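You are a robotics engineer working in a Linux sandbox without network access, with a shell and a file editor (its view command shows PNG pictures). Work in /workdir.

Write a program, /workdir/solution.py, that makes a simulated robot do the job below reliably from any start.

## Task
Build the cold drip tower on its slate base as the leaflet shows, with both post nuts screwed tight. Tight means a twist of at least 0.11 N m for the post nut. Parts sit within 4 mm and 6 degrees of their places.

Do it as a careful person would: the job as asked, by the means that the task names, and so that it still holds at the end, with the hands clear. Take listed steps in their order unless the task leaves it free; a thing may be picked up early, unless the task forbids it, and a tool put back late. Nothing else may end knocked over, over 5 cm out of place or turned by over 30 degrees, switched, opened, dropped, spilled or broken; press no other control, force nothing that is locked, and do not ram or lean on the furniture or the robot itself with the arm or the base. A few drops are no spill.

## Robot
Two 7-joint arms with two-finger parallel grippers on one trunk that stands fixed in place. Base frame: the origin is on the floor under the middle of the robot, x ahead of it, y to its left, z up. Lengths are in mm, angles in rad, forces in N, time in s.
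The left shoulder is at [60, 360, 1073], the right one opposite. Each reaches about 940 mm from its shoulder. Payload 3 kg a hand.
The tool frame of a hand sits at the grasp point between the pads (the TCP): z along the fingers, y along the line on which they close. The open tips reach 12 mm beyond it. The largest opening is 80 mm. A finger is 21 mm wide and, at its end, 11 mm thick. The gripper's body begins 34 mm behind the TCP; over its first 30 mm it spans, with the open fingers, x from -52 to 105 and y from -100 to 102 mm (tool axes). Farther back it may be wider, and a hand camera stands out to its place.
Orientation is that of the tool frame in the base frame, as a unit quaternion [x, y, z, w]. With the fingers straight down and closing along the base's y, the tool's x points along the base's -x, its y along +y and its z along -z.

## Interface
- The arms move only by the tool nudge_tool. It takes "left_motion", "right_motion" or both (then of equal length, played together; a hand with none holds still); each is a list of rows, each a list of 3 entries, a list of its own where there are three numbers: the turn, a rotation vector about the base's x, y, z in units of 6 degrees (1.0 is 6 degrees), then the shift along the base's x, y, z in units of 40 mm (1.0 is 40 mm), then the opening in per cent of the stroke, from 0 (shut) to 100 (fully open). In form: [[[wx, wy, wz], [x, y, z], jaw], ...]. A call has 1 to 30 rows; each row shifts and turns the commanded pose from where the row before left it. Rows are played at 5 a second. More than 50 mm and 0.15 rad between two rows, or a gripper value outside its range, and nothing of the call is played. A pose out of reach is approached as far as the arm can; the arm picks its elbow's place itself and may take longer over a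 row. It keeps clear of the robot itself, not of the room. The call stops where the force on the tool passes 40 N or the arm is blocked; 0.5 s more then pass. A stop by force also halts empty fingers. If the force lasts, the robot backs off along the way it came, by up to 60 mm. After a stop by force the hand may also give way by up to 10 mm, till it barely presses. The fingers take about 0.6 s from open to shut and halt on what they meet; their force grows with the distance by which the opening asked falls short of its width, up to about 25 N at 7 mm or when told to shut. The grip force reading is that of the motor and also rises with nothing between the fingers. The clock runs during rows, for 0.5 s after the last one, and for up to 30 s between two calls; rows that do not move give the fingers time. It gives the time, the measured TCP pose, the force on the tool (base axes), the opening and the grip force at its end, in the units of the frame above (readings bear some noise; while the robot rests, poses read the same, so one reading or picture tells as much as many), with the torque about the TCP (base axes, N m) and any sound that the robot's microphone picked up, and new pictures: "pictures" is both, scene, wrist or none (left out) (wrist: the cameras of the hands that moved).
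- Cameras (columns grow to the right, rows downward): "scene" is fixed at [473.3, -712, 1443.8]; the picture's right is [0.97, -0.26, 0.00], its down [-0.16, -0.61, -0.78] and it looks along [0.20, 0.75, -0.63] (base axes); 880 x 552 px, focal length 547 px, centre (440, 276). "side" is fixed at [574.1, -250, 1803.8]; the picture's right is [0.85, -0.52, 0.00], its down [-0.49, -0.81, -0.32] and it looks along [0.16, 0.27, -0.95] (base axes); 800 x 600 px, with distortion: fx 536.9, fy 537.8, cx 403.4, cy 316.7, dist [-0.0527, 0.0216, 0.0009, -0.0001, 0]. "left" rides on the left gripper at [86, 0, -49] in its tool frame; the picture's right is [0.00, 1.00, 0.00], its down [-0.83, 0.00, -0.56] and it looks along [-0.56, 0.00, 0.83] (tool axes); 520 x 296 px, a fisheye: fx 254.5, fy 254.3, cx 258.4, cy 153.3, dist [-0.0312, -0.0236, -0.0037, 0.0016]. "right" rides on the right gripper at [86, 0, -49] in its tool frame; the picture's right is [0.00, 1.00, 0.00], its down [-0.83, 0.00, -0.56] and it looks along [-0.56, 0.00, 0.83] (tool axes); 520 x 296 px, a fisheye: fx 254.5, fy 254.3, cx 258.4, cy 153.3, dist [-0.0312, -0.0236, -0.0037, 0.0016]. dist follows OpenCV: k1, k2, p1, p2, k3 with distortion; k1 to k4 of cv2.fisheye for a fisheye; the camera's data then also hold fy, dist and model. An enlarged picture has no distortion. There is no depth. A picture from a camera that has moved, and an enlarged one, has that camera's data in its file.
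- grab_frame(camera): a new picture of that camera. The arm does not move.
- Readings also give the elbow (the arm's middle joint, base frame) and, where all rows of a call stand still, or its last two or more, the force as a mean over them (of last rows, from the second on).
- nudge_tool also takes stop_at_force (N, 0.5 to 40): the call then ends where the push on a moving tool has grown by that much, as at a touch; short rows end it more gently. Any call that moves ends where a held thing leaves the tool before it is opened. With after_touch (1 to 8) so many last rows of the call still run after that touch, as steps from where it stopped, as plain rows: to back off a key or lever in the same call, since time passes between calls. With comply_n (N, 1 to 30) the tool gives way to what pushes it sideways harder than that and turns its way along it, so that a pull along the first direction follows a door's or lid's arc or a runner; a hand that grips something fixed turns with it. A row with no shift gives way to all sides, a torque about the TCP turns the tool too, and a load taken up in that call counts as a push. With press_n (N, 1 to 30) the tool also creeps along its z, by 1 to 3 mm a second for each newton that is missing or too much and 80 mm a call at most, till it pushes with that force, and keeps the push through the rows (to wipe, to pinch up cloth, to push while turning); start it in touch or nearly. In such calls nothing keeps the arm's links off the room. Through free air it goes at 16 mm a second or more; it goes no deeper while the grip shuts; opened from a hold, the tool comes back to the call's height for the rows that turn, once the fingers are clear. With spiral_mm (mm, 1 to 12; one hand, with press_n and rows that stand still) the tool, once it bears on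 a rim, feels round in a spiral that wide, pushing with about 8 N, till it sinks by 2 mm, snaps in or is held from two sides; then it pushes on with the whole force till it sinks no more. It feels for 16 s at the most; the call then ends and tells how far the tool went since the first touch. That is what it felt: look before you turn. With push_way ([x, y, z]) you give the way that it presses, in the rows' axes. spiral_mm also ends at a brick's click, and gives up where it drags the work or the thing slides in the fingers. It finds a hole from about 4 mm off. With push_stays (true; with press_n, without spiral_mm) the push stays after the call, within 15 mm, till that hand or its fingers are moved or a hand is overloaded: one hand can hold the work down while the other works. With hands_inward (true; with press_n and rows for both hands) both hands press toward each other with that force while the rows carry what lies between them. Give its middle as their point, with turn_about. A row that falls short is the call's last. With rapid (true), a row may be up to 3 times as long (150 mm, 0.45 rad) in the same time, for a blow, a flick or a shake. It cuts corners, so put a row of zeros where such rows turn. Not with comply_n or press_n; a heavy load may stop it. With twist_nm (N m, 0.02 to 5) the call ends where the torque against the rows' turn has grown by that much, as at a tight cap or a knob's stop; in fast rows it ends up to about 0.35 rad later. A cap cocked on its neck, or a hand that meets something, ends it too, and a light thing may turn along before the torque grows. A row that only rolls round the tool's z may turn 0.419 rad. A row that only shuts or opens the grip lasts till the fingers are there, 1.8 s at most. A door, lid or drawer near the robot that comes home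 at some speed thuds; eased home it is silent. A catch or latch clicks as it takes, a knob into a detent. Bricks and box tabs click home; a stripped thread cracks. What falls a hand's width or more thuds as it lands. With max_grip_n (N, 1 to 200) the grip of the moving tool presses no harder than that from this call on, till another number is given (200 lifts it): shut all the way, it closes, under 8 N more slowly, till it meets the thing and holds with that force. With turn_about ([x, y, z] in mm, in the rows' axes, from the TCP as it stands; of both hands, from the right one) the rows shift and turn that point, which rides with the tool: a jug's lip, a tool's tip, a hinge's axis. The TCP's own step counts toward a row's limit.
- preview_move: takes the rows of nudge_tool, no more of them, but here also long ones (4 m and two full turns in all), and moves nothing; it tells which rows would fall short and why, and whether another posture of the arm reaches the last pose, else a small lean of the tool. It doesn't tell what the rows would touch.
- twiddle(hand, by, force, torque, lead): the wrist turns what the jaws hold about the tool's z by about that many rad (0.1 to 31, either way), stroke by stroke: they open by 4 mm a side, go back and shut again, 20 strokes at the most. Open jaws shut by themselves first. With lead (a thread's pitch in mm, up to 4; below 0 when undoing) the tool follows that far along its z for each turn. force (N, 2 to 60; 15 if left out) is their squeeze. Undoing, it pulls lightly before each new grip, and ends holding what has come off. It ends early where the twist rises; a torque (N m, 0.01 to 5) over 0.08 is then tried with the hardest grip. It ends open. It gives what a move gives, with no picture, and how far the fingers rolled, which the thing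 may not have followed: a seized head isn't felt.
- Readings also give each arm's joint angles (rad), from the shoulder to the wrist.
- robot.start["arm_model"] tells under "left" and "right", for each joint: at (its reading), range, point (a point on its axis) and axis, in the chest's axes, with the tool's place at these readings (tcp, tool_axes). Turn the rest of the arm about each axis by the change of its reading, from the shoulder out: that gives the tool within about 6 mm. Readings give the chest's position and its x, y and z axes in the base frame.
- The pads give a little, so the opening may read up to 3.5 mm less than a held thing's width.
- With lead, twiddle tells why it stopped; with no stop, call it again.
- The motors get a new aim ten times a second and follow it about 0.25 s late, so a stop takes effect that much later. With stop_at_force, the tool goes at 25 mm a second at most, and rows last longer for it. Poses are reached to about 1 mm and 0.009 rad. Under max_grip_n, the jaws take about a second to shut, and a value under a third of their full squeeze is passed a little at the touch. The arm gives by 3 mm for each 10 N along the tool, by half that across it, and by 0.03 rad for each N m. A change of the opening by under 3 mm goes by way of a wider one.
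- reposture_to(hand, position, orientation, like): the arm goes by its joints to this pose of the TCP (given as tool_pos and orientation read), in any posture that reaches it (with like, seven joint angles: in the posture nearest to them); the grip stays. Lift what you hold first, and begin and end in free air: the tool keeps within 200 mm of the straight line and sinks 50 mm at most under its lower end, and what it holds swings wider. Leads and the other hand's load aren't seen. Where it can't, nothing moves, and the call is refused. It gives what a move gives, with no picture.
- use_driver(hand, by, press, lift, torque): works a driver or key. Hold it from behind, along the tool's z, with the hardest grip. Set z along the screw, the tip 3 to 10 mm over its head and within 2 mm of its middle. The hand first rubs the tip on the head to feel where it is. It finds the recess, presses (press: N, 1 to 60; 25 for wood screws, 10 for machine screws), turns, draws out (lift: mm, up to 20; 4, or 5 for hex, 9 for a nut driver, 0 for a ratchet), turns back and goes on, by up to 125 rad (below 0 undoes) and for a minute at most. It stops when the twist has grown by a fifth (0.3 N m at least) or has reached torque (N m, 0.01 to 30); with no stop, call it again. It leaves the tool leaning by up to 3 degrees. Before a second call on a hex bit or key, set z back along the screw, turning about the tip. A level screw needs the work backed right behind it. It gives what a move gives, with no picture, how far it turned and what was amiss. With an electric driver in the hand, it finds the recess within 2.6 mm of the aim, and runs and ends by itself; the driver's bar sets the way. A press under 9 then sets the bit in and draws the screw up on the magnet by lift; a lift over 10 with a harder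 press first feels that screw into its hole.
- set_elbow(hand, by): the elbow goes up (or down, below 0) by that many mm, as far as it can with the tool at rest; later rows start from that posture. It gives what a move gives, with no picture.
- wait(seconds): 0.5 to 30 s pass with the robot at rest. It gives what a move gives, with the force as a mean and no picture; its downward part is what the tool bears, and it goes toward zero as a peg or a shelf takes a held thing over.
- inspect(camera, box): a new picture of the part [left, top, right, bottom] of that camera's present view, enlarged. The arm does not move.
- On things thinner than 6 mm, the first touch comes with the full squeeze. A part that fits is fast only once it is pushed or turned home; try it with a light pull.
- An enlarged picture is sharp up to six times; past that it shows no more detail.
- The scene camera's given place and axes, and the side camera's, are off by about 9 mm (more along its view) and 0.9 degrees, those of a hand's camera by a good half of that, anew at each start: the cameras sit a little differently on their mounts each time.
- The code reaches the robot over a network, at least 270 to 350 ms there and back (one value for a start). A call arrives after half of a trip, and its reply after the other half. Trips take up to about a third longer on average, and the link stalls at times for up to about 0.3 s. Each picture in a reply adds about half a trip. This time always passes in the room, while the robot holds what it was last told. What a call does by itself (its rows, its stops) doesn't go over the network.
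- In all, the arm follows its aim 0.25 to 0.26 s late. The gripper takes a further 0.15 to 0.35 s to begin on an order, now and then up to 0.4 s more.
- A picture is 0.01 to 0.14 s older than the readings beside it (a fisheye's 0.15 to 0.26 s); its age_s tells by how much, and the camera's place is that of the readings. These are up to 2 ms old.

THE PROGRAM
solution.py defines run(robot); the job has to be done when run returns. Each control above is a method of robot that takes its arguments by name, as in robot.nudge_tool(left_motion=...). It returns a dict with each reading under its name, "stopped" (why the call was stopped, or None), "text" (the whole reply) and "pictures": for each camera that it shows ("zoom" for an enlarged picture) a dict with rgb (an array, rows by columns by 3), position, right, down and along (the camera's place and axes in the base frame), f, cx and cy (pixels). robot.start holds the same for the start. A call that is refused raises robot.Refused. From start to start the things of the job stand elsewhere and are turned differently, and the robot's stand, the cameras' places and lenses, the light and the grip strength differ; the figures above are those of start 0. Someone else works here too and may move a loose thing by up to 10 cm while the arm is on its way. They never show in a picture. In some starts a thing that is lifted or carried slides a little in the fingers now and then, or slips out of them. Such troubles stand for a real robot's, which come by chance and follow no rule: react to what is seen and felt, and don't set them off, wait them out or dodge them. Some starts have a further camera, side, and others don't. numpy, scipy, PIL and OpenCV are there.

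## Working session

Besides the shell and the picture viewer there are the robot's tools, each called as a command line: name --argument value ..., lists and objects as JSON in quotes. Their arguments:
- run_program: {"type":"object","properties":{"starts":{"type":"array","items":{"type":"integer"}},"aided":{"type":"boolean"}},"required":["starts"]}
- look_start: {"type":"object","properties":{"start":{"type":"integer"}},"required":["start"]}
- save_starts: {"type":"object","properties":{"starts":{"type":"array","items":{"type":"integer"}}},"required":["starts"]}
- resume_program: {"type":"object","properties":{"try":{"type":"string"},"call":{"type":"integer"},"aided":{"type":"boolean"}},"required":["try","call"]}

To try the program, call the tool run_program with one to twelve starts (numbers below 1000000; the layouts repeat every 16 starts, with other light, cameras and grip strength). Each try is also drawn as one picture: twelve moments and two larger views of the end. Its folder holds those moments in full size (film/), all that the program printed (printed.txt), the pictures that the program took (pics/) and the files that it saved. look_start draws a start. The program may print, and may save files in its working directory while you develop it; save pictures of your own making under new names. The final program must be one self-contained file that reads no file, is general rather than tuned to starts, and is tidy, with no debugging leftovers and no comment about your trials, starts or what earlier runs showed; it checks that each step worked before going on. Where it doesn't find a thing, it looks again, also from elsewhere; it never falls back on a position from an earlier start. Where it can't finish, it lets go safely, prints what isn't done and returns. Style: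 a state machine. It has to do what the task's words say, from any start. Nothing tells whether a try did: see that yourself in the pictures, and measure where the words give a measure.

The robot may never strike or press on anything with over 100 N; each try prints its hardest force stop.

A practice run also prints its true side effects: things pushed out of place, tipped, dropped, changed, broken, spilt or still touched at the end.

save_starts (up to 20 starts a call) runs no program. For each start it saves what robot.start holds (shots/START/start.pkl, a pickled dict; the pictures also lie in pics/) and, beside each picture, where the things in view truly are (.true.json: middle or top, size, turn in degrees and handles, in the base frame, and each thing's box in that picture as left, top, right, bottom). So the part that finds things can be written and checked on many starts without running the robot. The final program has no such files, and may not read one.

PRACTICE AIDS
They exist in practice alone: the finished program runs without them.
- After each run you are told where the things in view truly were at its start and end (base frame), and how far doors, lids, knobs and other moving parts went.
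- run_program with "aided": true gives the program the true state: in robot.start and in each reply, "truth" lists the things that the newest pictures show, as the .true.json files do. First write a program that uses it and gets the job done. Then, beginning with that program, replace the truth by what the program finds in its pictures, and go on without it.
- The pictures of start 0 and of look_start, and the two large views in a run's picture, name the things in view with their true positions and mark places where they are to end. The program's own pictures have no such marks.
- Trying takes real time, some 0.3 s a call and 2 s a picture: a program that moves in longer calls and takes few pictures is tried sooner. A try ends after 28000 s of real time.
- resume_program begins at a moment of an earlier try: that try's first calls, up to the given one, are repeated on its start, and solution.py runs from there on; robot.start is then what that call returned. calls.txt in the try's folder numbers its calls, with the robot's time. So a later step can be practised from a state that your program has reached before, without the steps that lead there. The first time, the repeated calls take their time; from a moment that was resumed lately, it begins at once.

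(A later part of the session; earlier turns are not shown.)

View /workdir/runs/002_start0/z0.png

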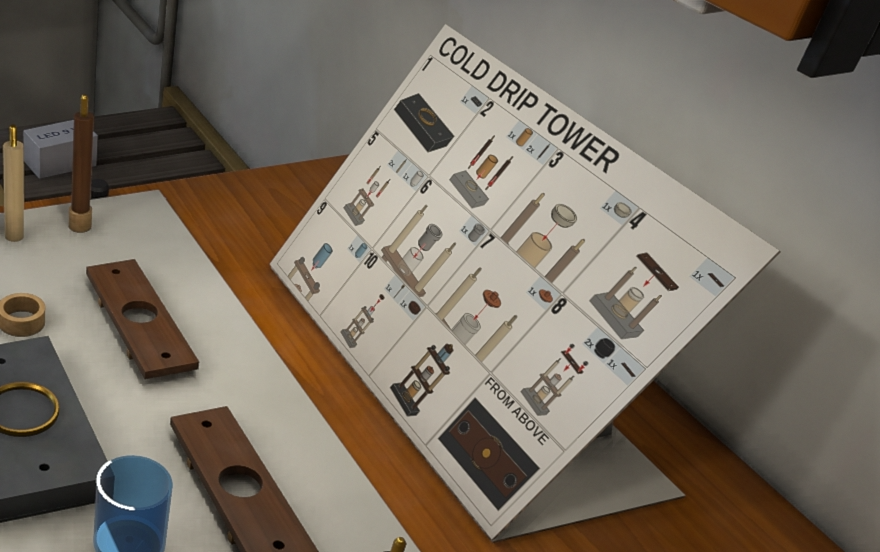

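View /workdir/runs/002_start0/z5.png

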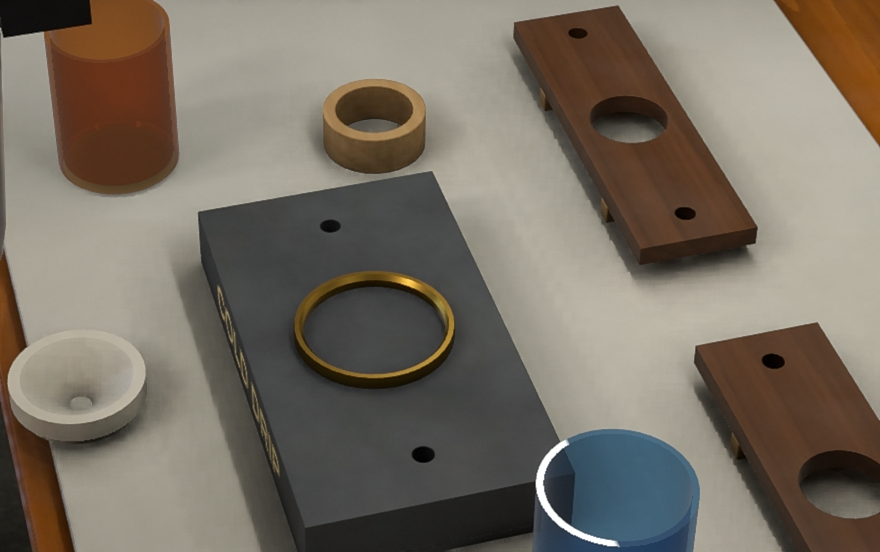

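View /workdir/runs/002_start0/z6.png

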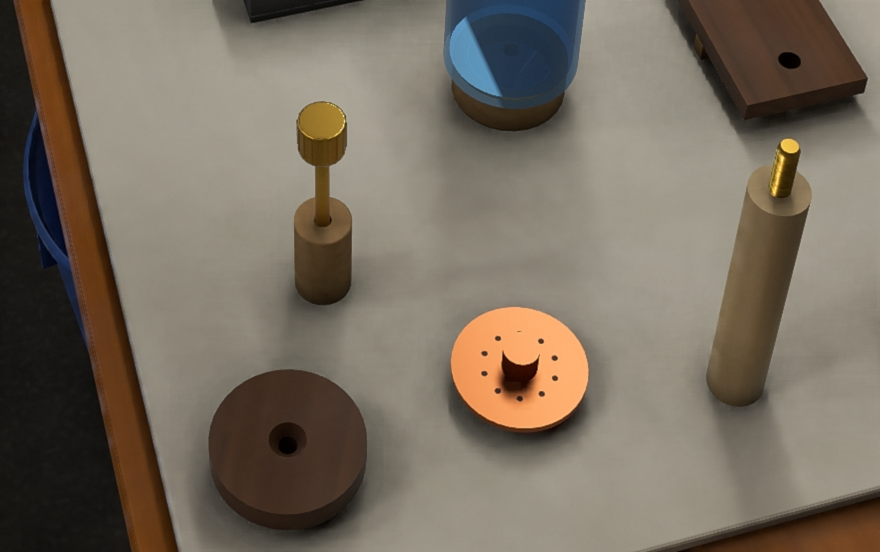

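View /workdir/runs/002_start0/z7.png

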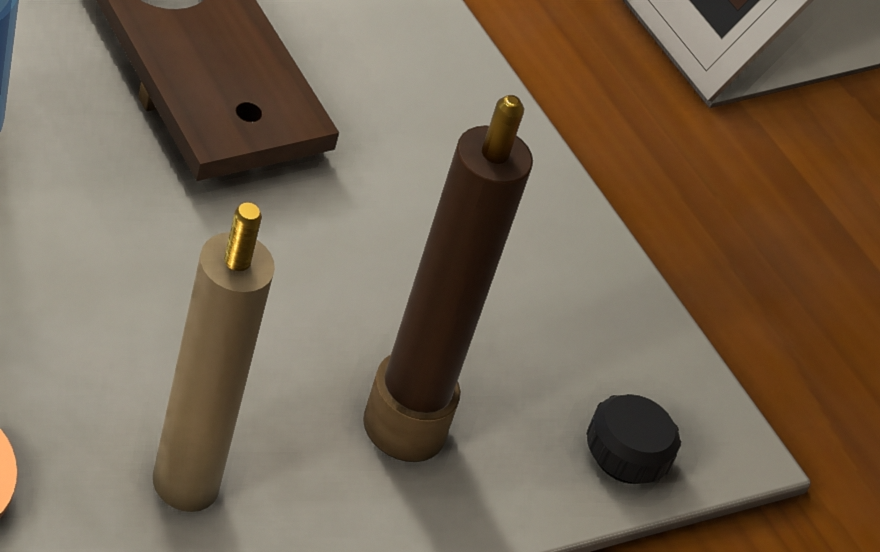

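View /workdir/runs/002_start0/z8.png

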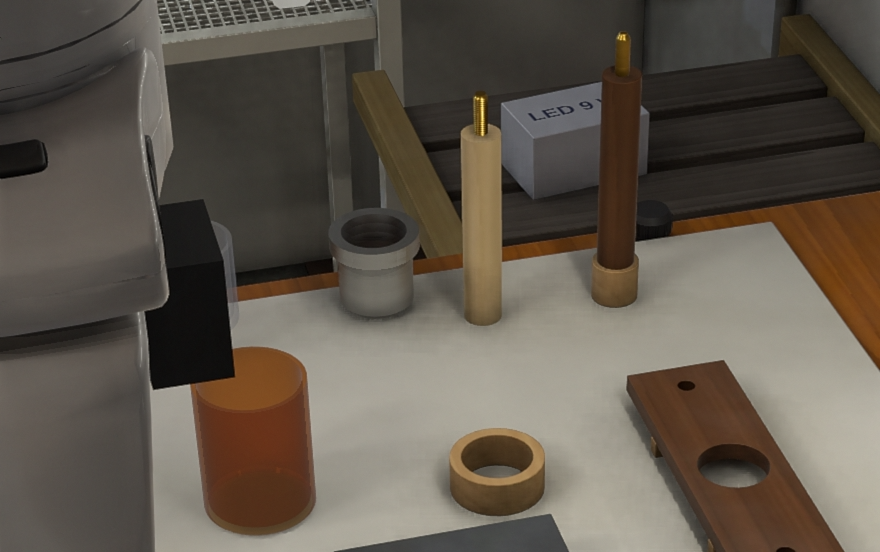

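```bash
cd /workdir && mkdir -p dev && cat > dev/ov.py <<'EOF'
import pickle, numpy as np, json, glob
from PIL import Image, ImageDraw
for k in range(4):
    W=Image.new('RGB',(1760,1104))
    for j in range(4):
        s=k*4+j
        st=pickle.load(open(f'shots/{s}/start.pkl','rb'))
        im=Image.fromarray(st['pictures']['scene']['rgb'])
        ImageDraw.Draw(im).text((5,5),str(s),fill=(255,255,0))
        W.paste(im.resize((880,552)),((j%2)*880,(j//2)*552))
    W.save(f'dev/ov{k}.png')
for s in range(16):
    st=pickle.load(open(f'shots/{s}/start.pkl','rb'))
    print(s,{k:(v['rgb'].shape,np.round(v['position']).tolist(),v.get('model'),round(v['f'])) for k,v in st['pictures'].items()},st['left_tool_pos'],st['right_tool_pos'],st['chest position'],st['left_orientation'])
    th={}
    for f in glob.glob(f'shots/{s}/pics/*.true.json'):
        for t in json.load(open(f))['things']:
            th[(t['name'],tuple(t['centre']))]=t
    print('   ',' '.join(f"{t['name'].split()[0] if t['name'].split()[-1] in ('post','shelf') else t['name'].split()[-1]}{[int(x) for x in t['centre']]}/{int(t['yaw'])}" for k,t in sorted(th.items())))
EOF
python3 dev/ov.py
```

```text
0 {'scene': ((552, 880, 3), [473.0, -712.0, 1444.0], None, 547), 'right': ((296, 520, 3), [395.0, -201.0, 1115.0], 'fisheye', 254), 'left': ((296, 520, 3), [541.0, 272.0, 1070.0], 'fisheye', 254), 'side': ((600, 800, 3), [574.0, -250.0, 1804.0], 'radial', 537)} [626.7, 272.6, 1019.4] [480.9, -200.3, 1065.9] [-0.0, -0.0, 1073.0] [0.0, 1.0, 0.0, 0.0]
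    carafe[588, 195, 787]/41 tank[710, -155, 793]/-90 glass[580, 347, 783]/-55 funnel[541, 32, 756]/147 basket[689, 366, 772]/171 spreader[665, -293, 759]/70 dark[825, -315, 831]/-90 dark[825, 335, 831]/-90 needle[605, -231, 799]/-90 pale[745, -315, 819]/-90 pale[745, 335, 819]/-90 nut[870, 404, 750]/98 nut[890, -345, 758]/50 lid[571, -304, 757]/64 tower[825, -115, 763]/-90 tower[825, 135, 763]/-90
1 {'scene': ((552, 880, 3), [129.0, 946.0, 1639.0], None, 758), 'right': ((296, 520, 3), [398.0, -196.0, 1058.0], 'fisheye', 254), 'left': ((296, 520, 3), [548.0, 227.0, 1095.0], 'fisheye', 254), 'side': ((600, 800, 3), [580.0, -125.0, 1822.0], 'radial', 626)} [634.6, 227.0, 1045.7] [484.1, -196.3, 1008.7] [-0.1, -0.1, 1072.9] [0.0, 1.0, 0.0, 0.0]
    carafe[539, 173, 787]/-139 tank[710, -105, 793]/-90 glass[546, 35, 783]/-148 funnel[597, 363, 756]/-21 basket[908, 322, 772]/137 spreader[686, -265, 759]/-64 dark[825, -265, 831]/-90 dark[825, 385, 831]/-90 needle[605, -181, 799]/-90 pale[745, -265, 819]/-90 pale[745, 385, 819]/-90 nut[619, -264, 758]/-90 nut[716, 286, 758]/-129 lid[542, -208, 757]/-73 tower[825, -65, 763]/-90 tower[825, 185, 763]/-90
2 {'scene': ((552, 880, 3), [636.0, 597.0, 1542.0], None, 494), 'right': ((296, 520, 3), [380.0, -241.0, 1104.0], 'fisheye', 254), 'left': ((296, 520, 3), [421.0, 136.0, 1150.0], 'fisheye', 254), 'side': ((600, 800, 3), [649.0, -49.0, 1800.0], 'radial', 502)} [506.7, 135.6, 1100.2] [465.6, -241.4, 1054.7] [0.0, -0.1, 1072.9] [0.0, 1.0, 0.0, 0.0]
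    carafe[611, 124, 787]/102 tank[554, -124, 793]/-173 glass[910, -87, 783]/87 funnel[561, 269, 756]/-58 basket[720, 198, 772]/-178 spreader[606, -366, 759]/-92 dark[825, -365, 831]/-90 dark[825, 285, 831]/-90 needle[605, -281, 799]/-90 pale[745, -365, 819]/-90 pale[745, 285, 819]/-90 nut[534, -222, 758]/146 nut[653, 336, 758]/50 lid[701, -292, 757]/158 tower[825, -165, 763]/-90 tower[825, 85, 763]/-90
3 {'scene': ((552, 880, 3), [642.0, 787.0, 1361.0], None, 549), 'right': ((296, 520, 3), [476.0, -193.0, 1070.0], 'fisheye', 254), 'left': ((296, 520, 3), [483.0, 257.0, 1102.0], 'fisheye', 254), 'side': ((600, 800, 3), [826.0, 6.0, 1788.0], 'radial', 644)} [569.3, 257.3, 1052.0] [561.7, -192.2, 1020.1] [0.0, -0.0, 1073.0] [0.0, 1.0, 0.0, 0.0]
    carafe[635, 187, 787]/169 tank[897, -307, 793]/94 glass[710, 175, 783]/-90 funnel[574, 362, 756]/-73 basket[674, 275, 772]/-180 spreader[746, -234, 759]/81 dark[825, -315, 831]/-90 dark[825, 335, 831]/-90 needle[605, -231, 799]/-90 pale[745, -315, 819]/-90 pale[745, 335, 819]/-90 nut[537, -163, 758]/178 nut[668, 375, 758]/110 lid[564, -45, 757]/91 tower[825, -115, 763]/-90 tower[825, 135, 763]/-90
4 {'scene': ((552, 880, 3), [-38.0, -739.0, 2246.0], None, 758), 'right': ((296, 520, 3), [547.0, -273.0, 1059.0], 'fisheye', 254), 'left': ((296, 520, 3), [527.0, 271.0, 1121.0], 'fisheye', 254), 'side': ((600, 800, 3), [623.0, 479.0, 2119.0], 'radial', 714)} [612.7, 271.6, 1071.4] [632.1, -272.7, 1009.1] [-0.0, 0.1, 1072.9] [0.0, 1.0, 0.0, 0.0]
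    carafe[554, 60, 787]/-94 tank[574, -293, 793]/104 glass[636, 172, 783]/66 funnel[565, 304, 756]/64 basket[831, 402, 769]/85 spreader[680, -274, 759]/2 dark[825, -315, 831]/-90 dark[825, 335, 831]/-90 needle[605, -231, 799]/-90 pale[745, -315, 819]/-90 pale[745, 335, 819]/-90 nut[699, 239, 758]/62 nut[703, -354, 758]/-27 lid[558, -170, 757]/-161 tower[825, -115, 763]/-90 tower[825, 135, 763]/-90
5 {'scene': ((552, 880, 3), [125.0, -627.0, 1480.0], None, 758), 'right': ((296, 520, 3), [466.0, -312.0, 1141.0], 'fisheye', 254), 'left': ((296, 520, 3), [432.0, 134.0, 1094.0], 'fisheye', 254), 'side': ((600, 800, 3), [536.0, -60.0, 1864.0], 'radial', 546)} [518.0, 133.6, 1043.8] [551.9, -312.1, 1091.8] [-0.1, 0.0, 1073.1] [0.0, 1.0, 0.0, 0.0]
    carafe[630, 178, 787]/-60 tank[742, -249, 793]/-120 glass[909, 272, 783]/-131 funnel[749, 197, 756]/81 basket[539, -53, 772]/-22 spreader[669, -385, 759]/-123 dark[825, -365, 831]/-90 dark[825, 285, 831]/-90 needle[605, -281, 799]/-90 pale[745, -365, 819]/-90 pale[745, 285, 819]/-90 nut[608, 268, 758]/-55 nut[831, -418, 758]/147 lid[591, -212, 757]/115 tower[825, -165, 763]/-90 tower[825, 85, 763]/-90
6 {'scene': ((552, 880, 3), [659.0, -681.0, 1540.0], None, 533), 'right': ((296, 520, 3), [438.0, -297.0, 1065.0], 'fisheye', 254), 'left': ((296, 520, 3), [516.0, 199.0, 1126.0], 'fisheye', 254), 'side': ((600, 800, 3), [570.0, -50.0, 1790.0], 'radial', 609)} [601.7, 198.7, 1075.8] [523.5, -297.2, 1015.3] [0.1, -0.1, 1072.9] [0.0, 1.0, 0.0, 0.0]
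    carafe[582, 282, 787]/90 tank[753, -245, 793]/-177 glass[800, 184, 783]/-175 funnel[572, 165, 756]/-57 basket[682, 112, 772]/168 spreader[542, -381, 759]/-41 dark[825, -415, 831]/-90 dark[825, 235, 831]/-90 needle[605, -331, 799]/-90 pale[745, -415, 819]/-90 pale[745, 235, 819]/-90 nut[877, 213, 758]/-27 nut[910, -347, 758]/172 lid[543, -238, 757]/-95 tower[825, -215, 763]/-90 tower[825, 35, 763]/-90
7 {'scene': ((552, 880, 3), [557.0, 1039.0, 1496.0], None, 718), 'right': ((296, 520, 3), [402.0, -203.0, 1073.0], 'fisheye', 254), 'left': ((296, 520, 3), [372.0, 726.0, 1088.0], 'fisheye', 254), 'side': ((600, 800, 3), [529.0, 270.0, 1938.0], 'radial', 618)} [458.2, 726.3, 1038.3] [488.1, -202.7, 1023.0] [0.1, 0.0, 1073.1] [0.0, 1.0, 0.0, 0.0]
    carafe[726, 261, 787]/-41 tank[563, -88, 793]/-170 glass[710, 175, 783]/-90 funnel[588, 306, 756]/140 basket[903, 116, 772]/77 spreader[912, -285, 759]/34 dark[825, -315, 831]/-90 dark[825, 335, 831]/-90 needle[605, -231, 799]/-90 pale[745, -315, 819]/-90 pale[745, 335, 819]/-90 nut[605, 409, 753]/-156 nut[632, -147, 758]/-14 lid[570, -293, 757]/11 tower[825, -115, 763]/-90 tower[825, 135, 763]/-90
8 {'scene': ((552, 880, 3), [709.0, 553.0, 1482.0], None, 552), 'right': ((296, 520, 3), [408.0, -360.0, 1064.0], 'fisheye', 254), 'left': ((296, 520, 3), [485.0, 40.0, 1126.0], 'fisheye', 254), 'side': ((600, 800, 3), [552.0, -442.0, 1729.0], 'radial', 528)} [567.0, 39.9, 1082.4] [494.4, -359.2, 1014.2] [-0.0, -0.2, 1073.0] [0.0, 1.0, 0.0, 0.0]
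    carafe[564, -168, 787]/10 tank[912, -411, 793]/68 glass[710, 25, 783]/-90 funnel[731, 105, 756]/-111 basket[669, 189, 772]/111 spreader[809, -408, 759]/-106 dark[825, -465, 831]/-90 dark[825, 185, 831]/-90 needle[605, -381, 799]/-90 pale[745, -465, 819]/-90 pale[745, 185, 819]/-90 nut[561, -428, 758]/-51 nut[878, 132, 758]/85 lid[673, -390, 757]/-112 tower[825, -265, 763]/-90 tower[825, -15, 763]/-90
9 {'scene': ((552, 880, 3), [496.0, 1032.0, 1519.0], None, 758), 'right': ((296, 520, 3), [414.0, -222.0, 1139.0], 'fisheye', 254), 'left': ((296, 520, 3), [433.0, 122.0, 1139.0], 'fisheye', 254), 'side': ((600, 800, 3), [558.0, 59.0, 1809.0], 'radial', 650)} [518.8, 121.3, 1089.4] [499.9, -222.3, 1090.0] [0.0, 0.1, 1072.9] [0.0, 1.0, 0.0, 0.0]
    carafe[572, 315, 787]/-13 tank[710, -205, 793]/-90 glass[710, 125, 783]/-90 funnel[683, 289, 756]/12 basket[559, -8, 772]/111 spreader[661, -403, 759]/-64 dark[825, -365, 831]/-90 dark[825, 285, 831]/-90 needle[605, -281, 799]/-90 pale[745, -365, 819]/-90 pale[745, 285, 819]/-90 nut[815, 243, 758]/107 nut[857, -285, 758]/-90 lid[565, -360, 757]/-131 tower[825, -165, 763]/-90 tower[825, 85, 763]/-90
10 {'scene': ((552, 880, 3), [192.0, -990.0, 1676.0], None, 758), 'right': ((296, 520, 3), [398.0, -255.0, 1134.0], 'fisheye', 254), 'left': ((296, 520, 3), [500.0, 152.0, 1148.0], 'fisheye', 254), 'side': ((600, 800, 3), [513.0, -325.0, 1805.0], 'radial', 442)} [586.8, 152.4, 1098.4] [484.1, -254.6, 1084.6] [-0.1, 0.1, 1073.0] [0.0, 1.0, 0.0, 0.0]
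    carafe[555, 32, 787]/172 tank[710, -205, 793]/-90 glass[617, 116, 783]/-137 funnel[713, 183, 756]/-67 basket[842, 225, 772]/-165 spreader[884, -416, 759]/-22 dark[825, -365, 831]/-90 dark[825, 285, 831]/-90 needle[605, -281, 799]/-90 pale[745, -365, 819]/-90 pale[745, 285, 819]/-90 nut[756, -31, 758]/-153 nut[915, -254, 758]/179 lid[570, -396, 757]/24 tower[825, -165, 763]/-90 tower[825, 85, 763]/-90
11 {'scene': ((552, 880, 3), [376.0, 591.0, 1504.0], None, 615), 'right': ((296, 520, 3), [502.0, -290.0, 1048.0], 'fisheye', 254), 'left': ((296, 520, 3), [556.0, 128.0, 1081.0], 'fisheye', 254), 'side': ((600, 800, 3), [549.0, -250.0, 1844.0], 'radial', 510)} [641.7, 128.7, 1031.7] [588.1, -289.4, 998.9] [0.0, 0.0, 1072.9] [0.0, 1.0, 0.0, 0.0]
    carafe[605, 65, 787]/-90 tank[632, -463, 793]/-61 glass[914, 109, 783]/39 funnel[611, 180, 756]/180 basket[539, 138, 772]/173 spreader[556, -38, 759]/-65 dark[825, -415, 831]/-90 dark[825, 235, 831]/-90 needle[605, -331, 799]/-90 pale[745, -415, 819]/-90 pale[745, 235, 819]/-90 nut[548, -141, 758]/162 nut[849, 305, 750]/-126 lid[541, -311, 757]/25 tower[825, -215, 763]/-90 tower[825, 35, 763]/-90
12 {'scene': ((552, 880, 3), [818.0, -547.0, 1586.0], None, 506), 'right': ((296, 520, 3), [515.0, -186.0, 1125.0], 'fisheye', 254), 'left': ((296, 520, 3), [490.0, 272.0, 1052.0], 'fisheye', 254), 'side': ((600, 800, 3), [361.0, 449.0, 2101.0], 'radial', 668)} [576.9, 271.2, 1001.9] [601.4, -185.7, 1075.2] [-0.0, -0.0, 1072.9] [0.0, 1.0, 0.0, 0.0]
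    carafe[685, 321, 787]/96 tank[562, 86, 793]/-90 glass[888, 375, 783]/176 funnel[567, 216, 756]/-17 basket[591, 402, 772]/118 spreader[736, -148, 759]/-179 dark[825, -265, 831]/-90 dark[825, 385, 831]/-90 needle[605, -181, 799]/-90 pale[745, -265, 819]/-90 pale[745, 385, 819]/-90 nut[757, 298, 758]/-167 nut[898, -292, 758]/-162 lid[539, -57, 757]/174 tower[825, -65, 763]/-90 tower[825, 185, 763]/-90
13 {'scene': ((552, 880, 3), [297.0, 879.0, 2311.0], None, 758), 'right': ((296, 520, 3), [480.0, -254.0, 1108.0], 'fisheye', 254), 'left': ((296, 520, 3), [433.0, 175.0, 1070.0], 'fisheye', 254), 'side': ((600, 800, 3), [683.0, -325.0, 1825.0], 'radial', 563)} [519.9, 174.6, 1020.5] [566.5, -254.1, 1058.8] [0.0, 0.2, 1073.0] [0.0, 1.0, 0.0, 0.0]
    carafe[552, 77, 787]/-23 tank[564, -390, 793]/45 glass[912, 329, 783]/73 funnel[648, 328, 756]/51 basket[546, 204, 772]/149 spreader[683, -298, 759]/-176 dark[825, -365, 831]/-90 dark[825, 285, 831]/-90 needle[605, -281, 799]/-90 pale[745, -365, 819]/-90 pale[745, 285, 819]/-90 nut[759, -63, 758]/56 nut[885, 125, 758]/-16 lid[598, -219, 757]/-92 tower[825, -165, 763]/-90 tower[825, 85, 763]/-90
14 {'scene': ((552, 880, 3), [734.0, -770.0, 1400.0], None, 630), 'right': ((296, 520, 3), [419.0, -246.0, 1104.0], 'fisheye', 254), 'left': ((296, 520, 3), [444.0, 185.0, 1147.0], 'fisheye', 254), 'side': ((600, 800, 3), [580.0, -123.0, 1830.0], 'radial', 599)} [531.4, 184.7, 1096.7] [505.6, -245.2, 1054.5] [0.1, 0.1, 1073.2] [0.0, 1.0, 0.0, 0.0]
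    carafe[590, 173, 787]/90 tank[599, -155, 793]/-94 glass[914, 63, 783]/-114 funnel[544, 56, 756]/147 basket[667, 198, 772]/-161 spreader[908, -248, 759]/68 dark[825, -315, 831]/-90 dark[825, 335, 831]/-90 needle[605, -231, 799]/-90 pale[745, -315, 819]/-90 pale[745, 335, 819]/-90 nut[764, -173, 758]/-81 nut[893, 309, 758]/170 lid[566, -291, 757]/114 tower[825, -115, 763]/-90 tower[825, 135, 763]/-90
15 {'scene': ((552, 880, 3), [664.0, -748.0, 1408.0], None, 547), 'right': ((296, 520, 3), [444.0, -350.0, 1062.0], 'fisheye', 254), 'left': ((296, 520, 3), [568.0, 208.0, 1131.0], 'fisheye', 254), 'side': ((600, 800, 3), [174.0, 1276.0, 1814.0], 'radial', 792)} [653.4, 207.5, 1080.6] [529.6, -350.7, 1013.1] [-0.1, -0.0, 1073.0] [0.0, 1.0, 0.0, 0.0]
    carafe[561, 5, 787]/-82 tank[710, -257, 793]/-105 glass[710, 125, 783]/-90 funnel[550, 142, 756]/-50 basket[885, 220, 772]/2 spreader[911, -332, 759]/-45 dark[825, -365, 831]/-90 dark[825, 285, 831]/-90 needle[605, -281, 799]/-90 pale[745, -365, 819]/-90 pale[745, 285, 819]/-90 nut[622, -347, 758]/152 nut[648, 351, 751]/-77 lid[631, -227, 757]/1 tower[825, -165, 763]/-90 tower[825, 85, 763]/-90
```

View /workdir/dev/ov0.png

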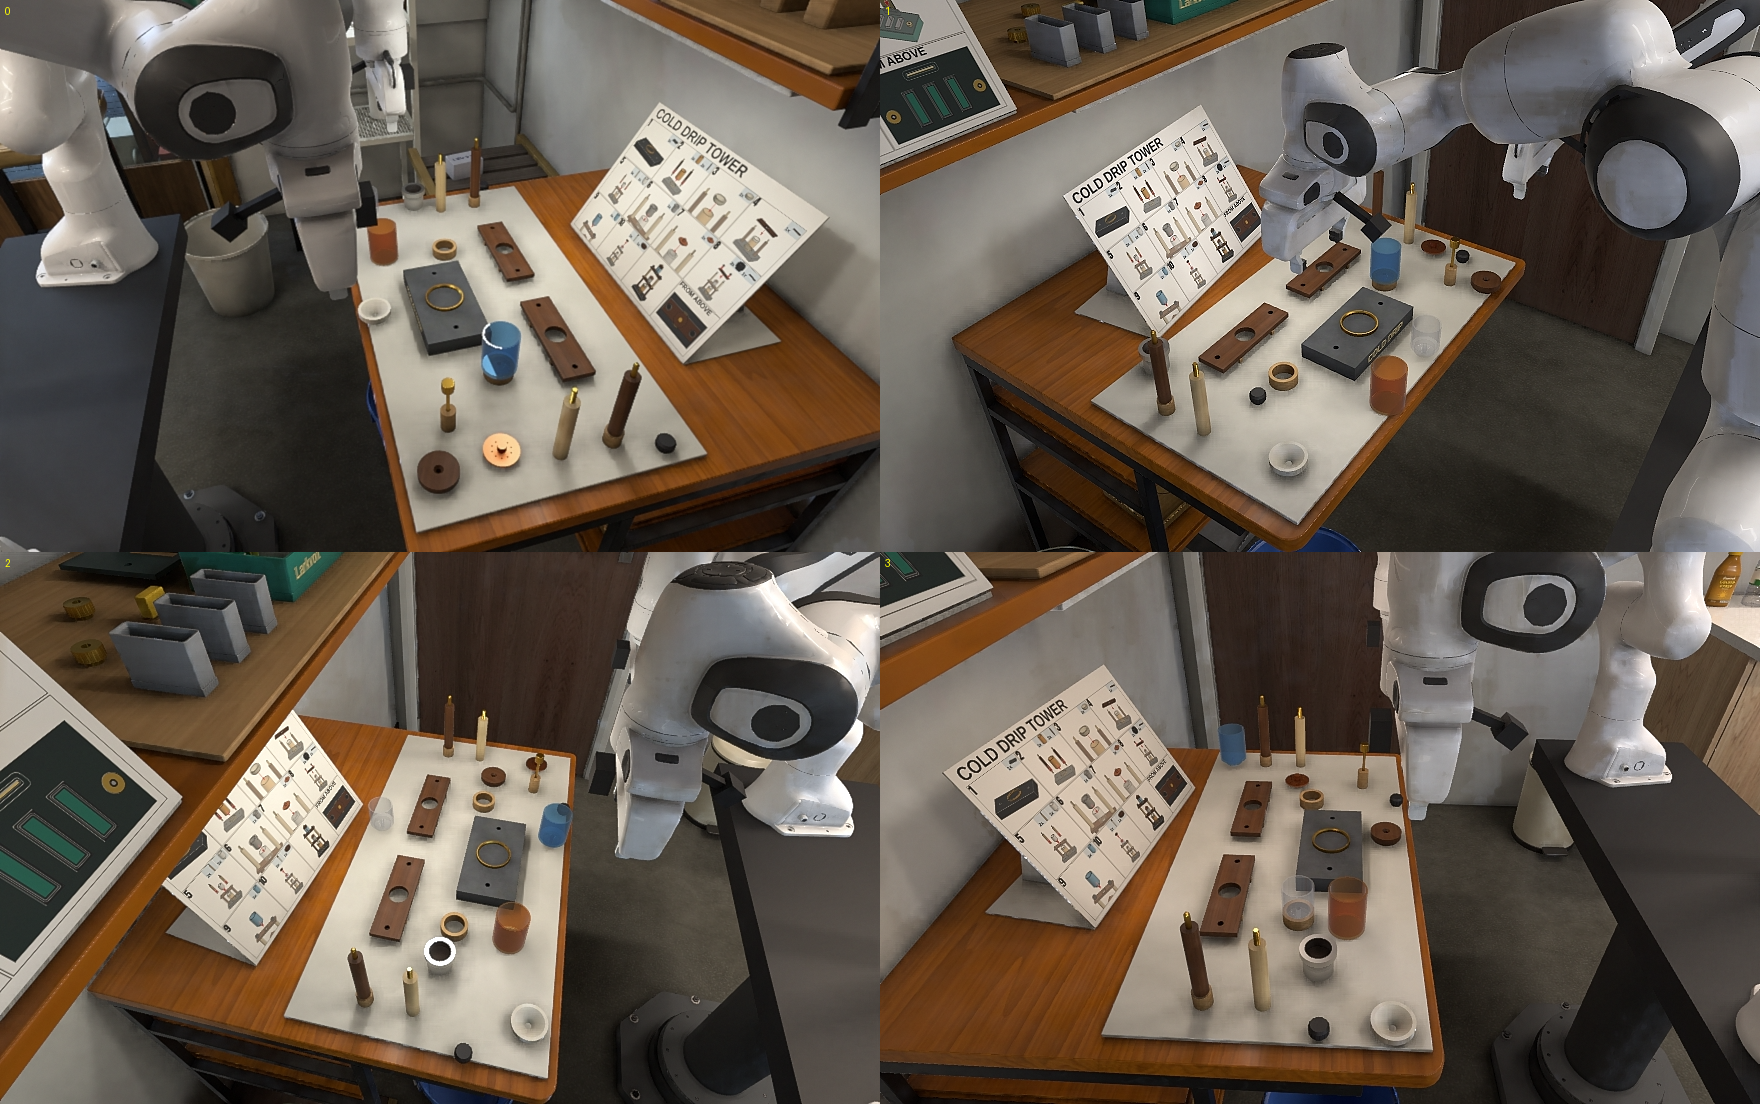

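View /workdir/dev/ov1.png

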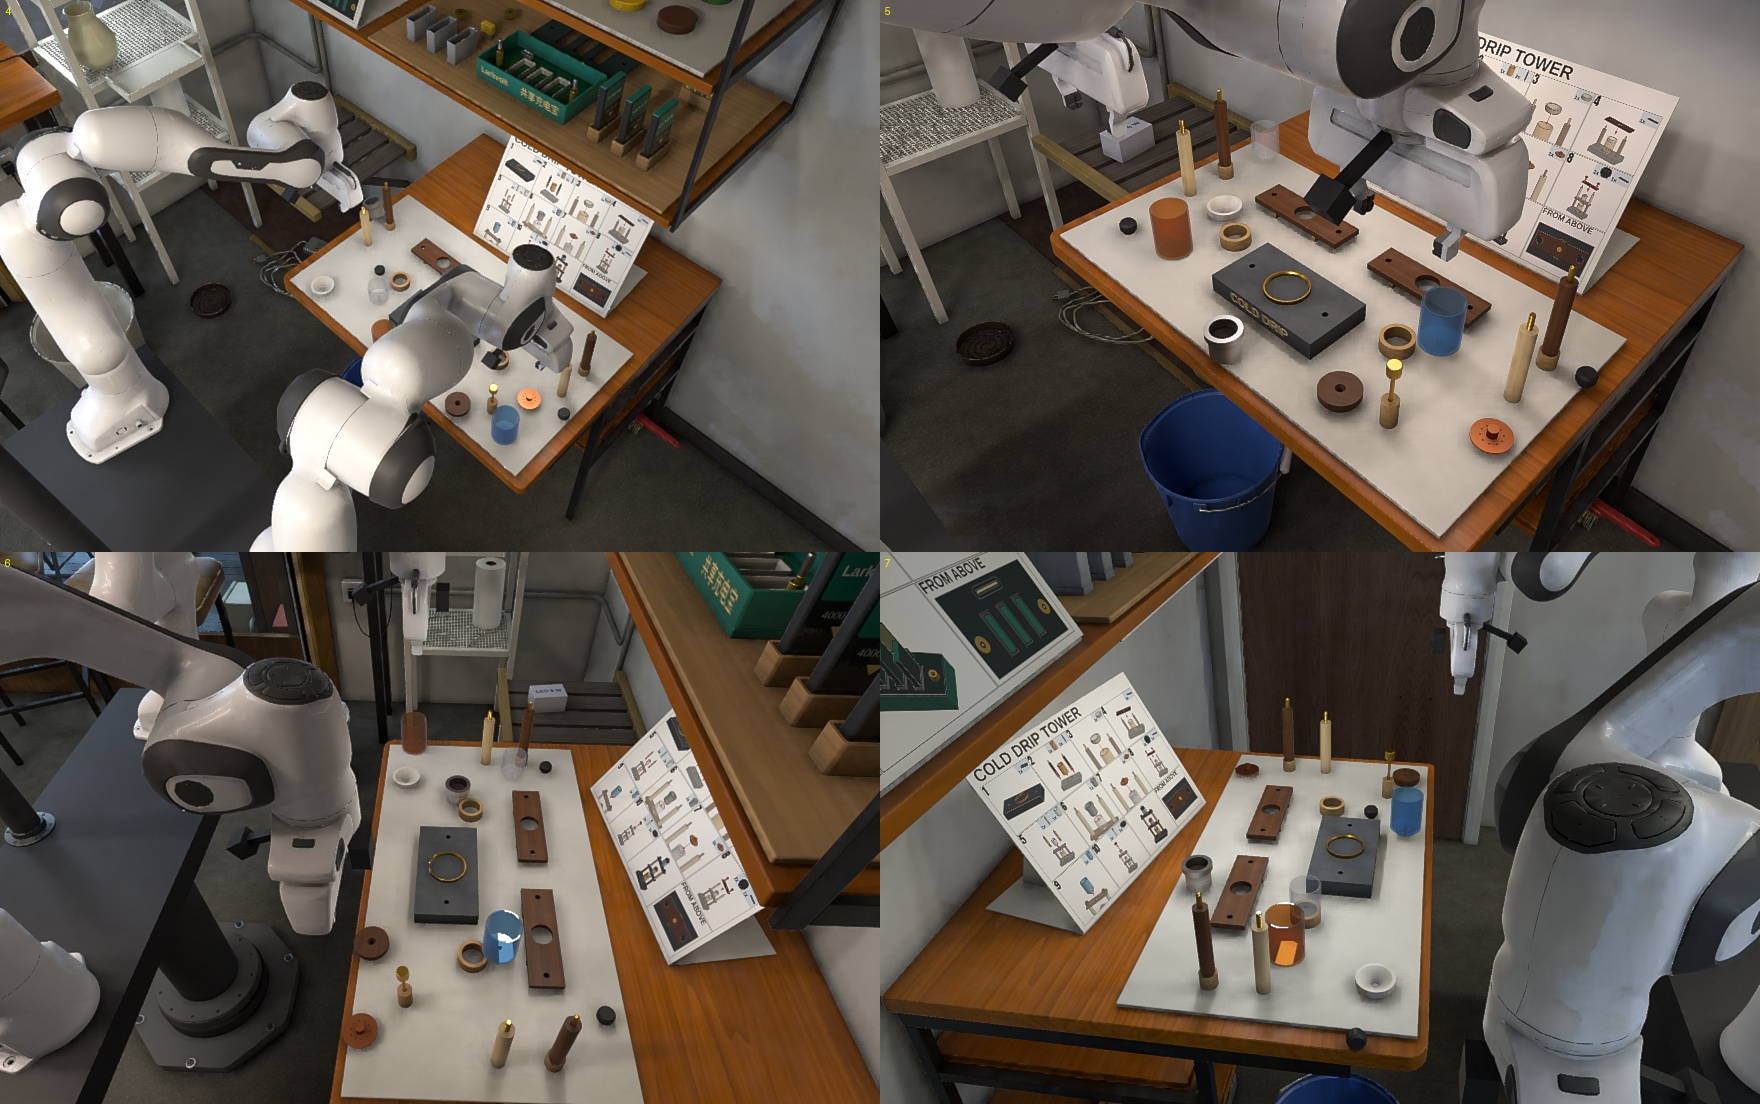

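View /workdir/dev/ov2.png

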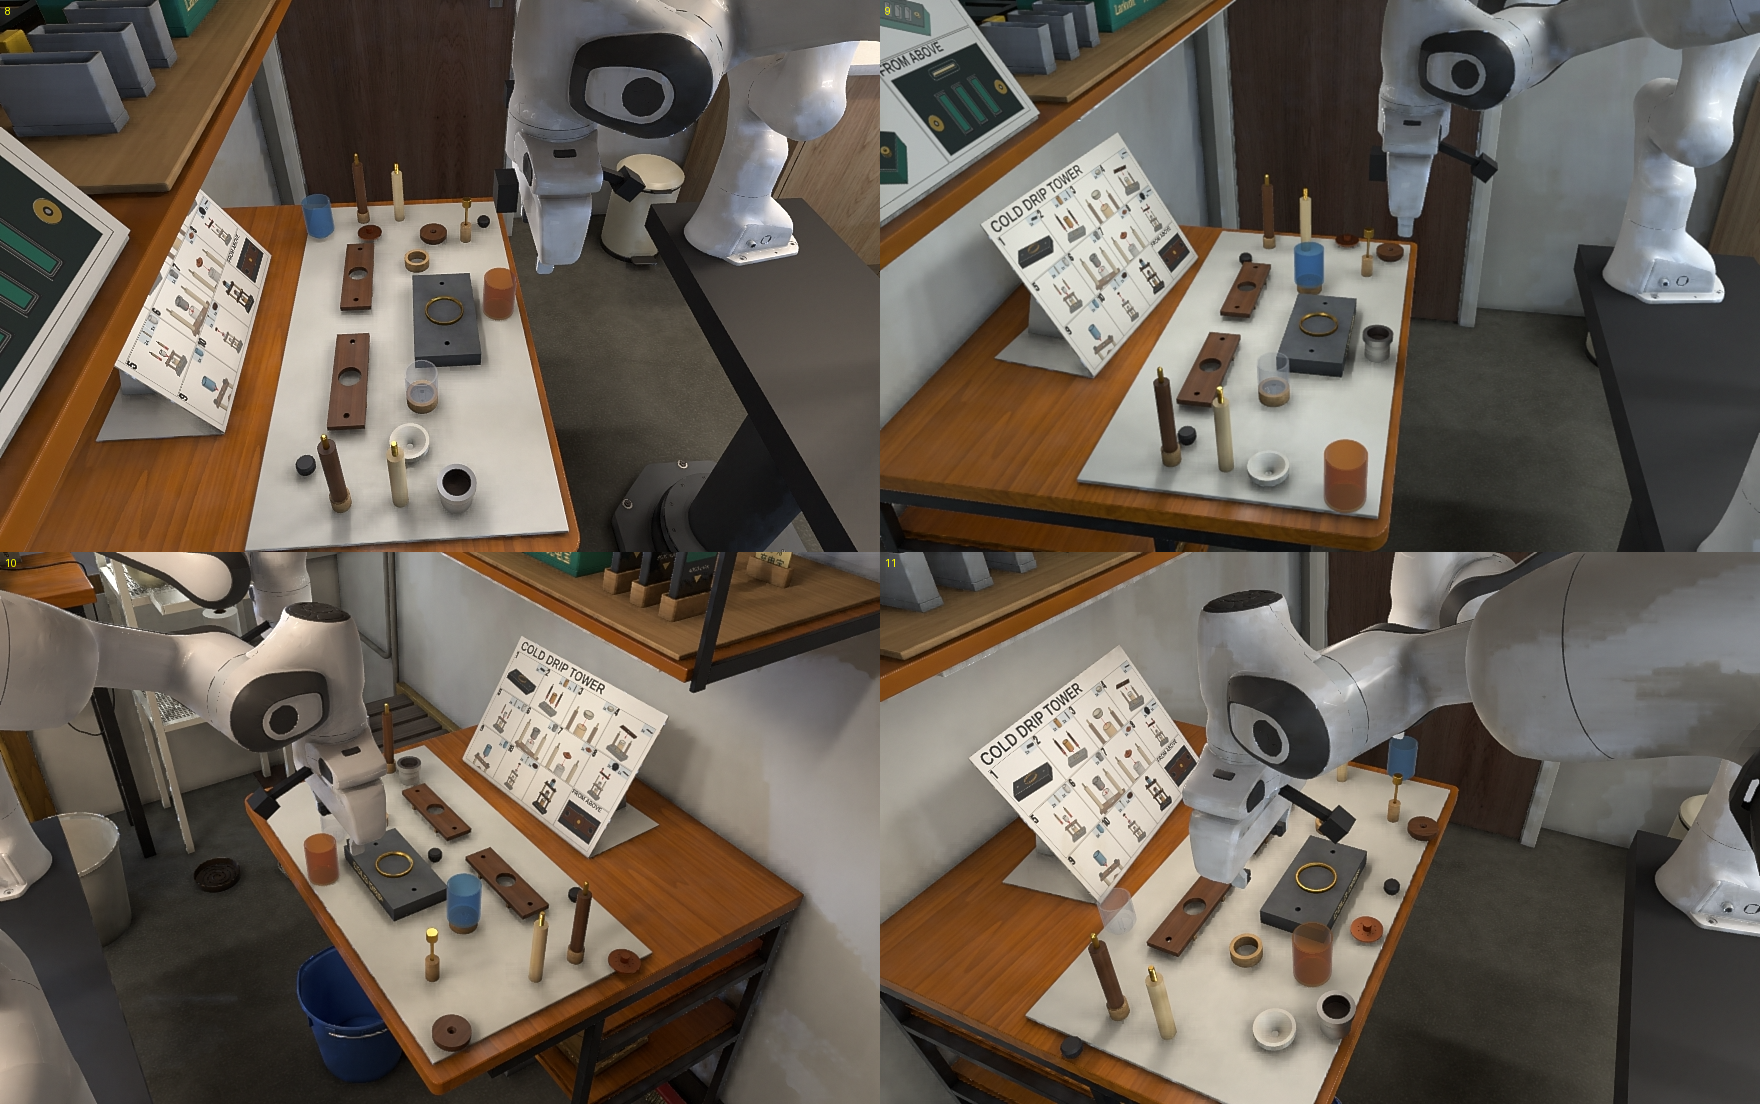

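View /workdir/dev/ov3.png

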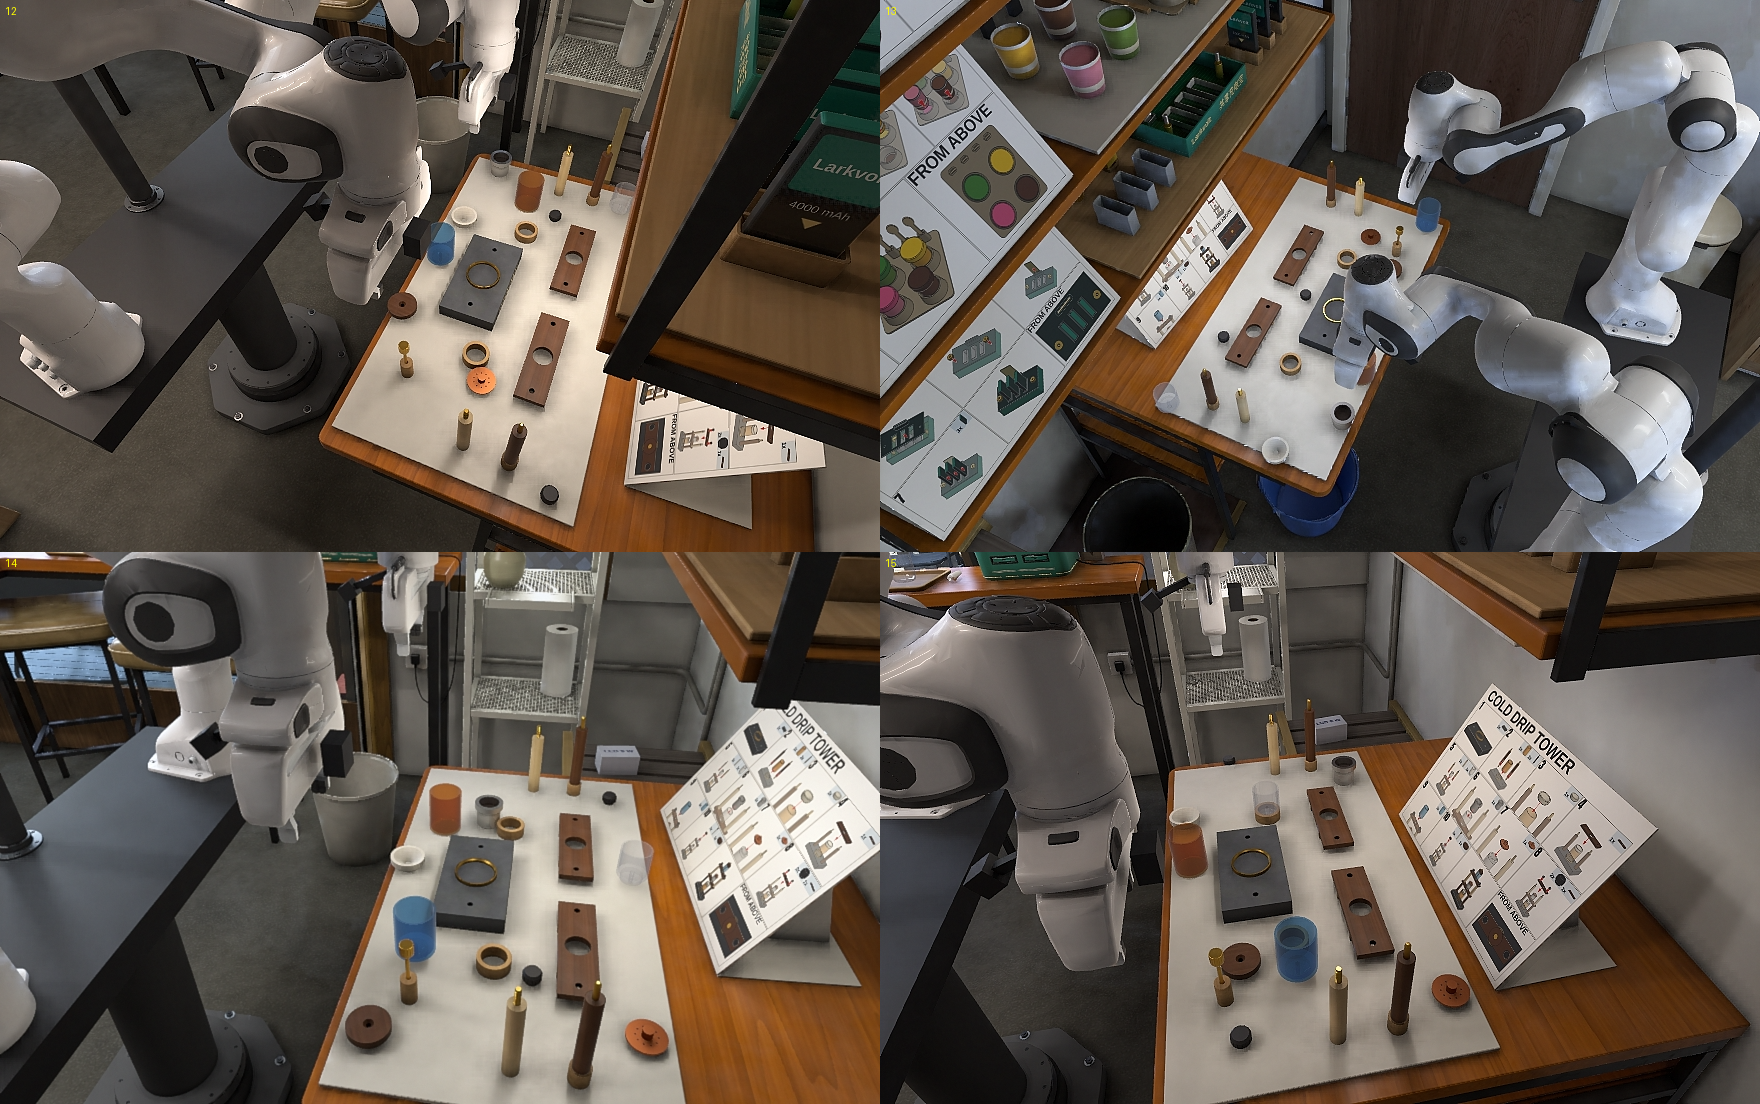

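```bash
cd /workdir && cat > solution.py <<'EOF'
import numpy as np, cv2
from PIL import Image
def run(robot):
    P=robot.start['pictures']['scene']
    src=np.float32([[521,84],[670,162],[593,304],[463,208]])
    W,H=1600,1250
    Hm=cv2.getPerspectiveTransform(np.float32([[0,0],[W,0],[W,H],[0,H]]),src)
    out=np.zeros((H,W,3),np.uint8)
    uu,vv=np.meshgrid(np.arange(W),np.arange(H))
    q=cv2.perspectiveTransform(np.dstack([uu,vv]).astype(np.float32),Hm)
    for x0 in (455,560):
      for y0 in (78,155,232):
        z=robot.inspect(camera='scene',box=[x0,y0,x0+140,y0+88])['pictures']['zoom']
        mx=(q[...,0]-P['cx'])/P['f']*z['f']+z['cx']; my=(q[...,1]-P['cy'])/P['f']*z['f']+z['cy']
        ok=(mx>1)&(mx<878)&(my>1)&(my<550)
        w=cv2.remap(z['rgb'],mx.astype(np.float32),my.astype(np.float32),cv2.INTER_CUBIC)
        out[ok]=w[ok]
    Image.fromarray(out).save('leaf.png')
EOF
```

```text
(no output)
```

run_program --starts '[10]'

```text
start 10: the program ran to its end; ended at 4 s after 6 calls; force stops 0; side effects: none; picture: runs/003_start10/film.png
truly, at the start (base frame, mm): dark post middle [825.0, 285.0, 831.0], turned -90.0 degrees; pale post middle [745.0, 285.0, 819.0], turned -90.0 degrees; tower shelf middle [825.0, 85.0, 763.0], turned -90.0 degrees; dark post middle [825.0, -365.0, 831.0], turned -90.0 degrees; pale post middle [745.0, -365.0, 819.0], turned -90.0 degrees; tower shelf middle [825.0, -165.0, 763.0], turned -90.0 degrees; amber carafe middle [555.0, 32.0, 787.0], turned 172.0 degrees; carafe funnel middle [713.0, 183.0, 756.0], turned -67.0 degrees; brew glass middle [617.0, 116.0, 783.0], turned -137.0 degrees; coffee basket middle [842.0, 225.0, 772.0], turned -165.0 degrees; copper spreader middle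 [884.0, -416.0, 759.0], turned -22.0 degrees; blue water tank middle [710.0, -205.0, 793.0], turned -90.0 degrees; tank lid middle [570.0, -396.0, 757.0], turned 24.0 degrees; drip needle middle [605.0, -281.0, 799.0], turned -90.0 degrees; post nut middle [756.0, -31.0, 758.0], turned -153.0 degrees; post nut middle [915.0, -254.0, 758.0], turned 179.0 degrees
truly, at the end (base frame, mm): dark post middle [825.0, 285.0, 831.0], turned -90.0 degrees; pale post middle [745.0, 285.0, 819.0], turned -90.0 degrees; tower shelf middle [825.0, 85.0, 763.0], turned -90.0 degrees; dark post middle [825.0, -365.0, 831.0], turned -90.0 degrees; pale post middle [745.0, -365.0, 819.0], turned -90.0 degrees; tower shelf middle [825.0, -165.0, 763.0], turned -90.0 degrees; amber carafe middle [555.0, 32.0, 787.0], turned 172.0 degrees; carafe funnel middle [713.0, 183.0, 756.0], turned -67.0 degrees; brew glass middle [617.0, 116.0, 783.0], turned -137.0 degrees; coffee basket middle [842.0, 225.0, 772.0], turned -165.0 degrees; copper spreader middle [884.0, -416.0, 759.0], turned -22.0 degrees; blue water tank middle [710.0, -205.0, 793.0], turned -90.0 degrees; tank lid middle [570.0, -396.0, 757.0], turned 24.0 degrees; drip needle middle [605.0, -281.0, 799.0], turned -90.0 degrees; post nut middle [756.0, -31.0, 758.0], turned -153.0 degrees; post nut middle [915.0, -254.0, 758.0], turned 179.0 degrees
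```

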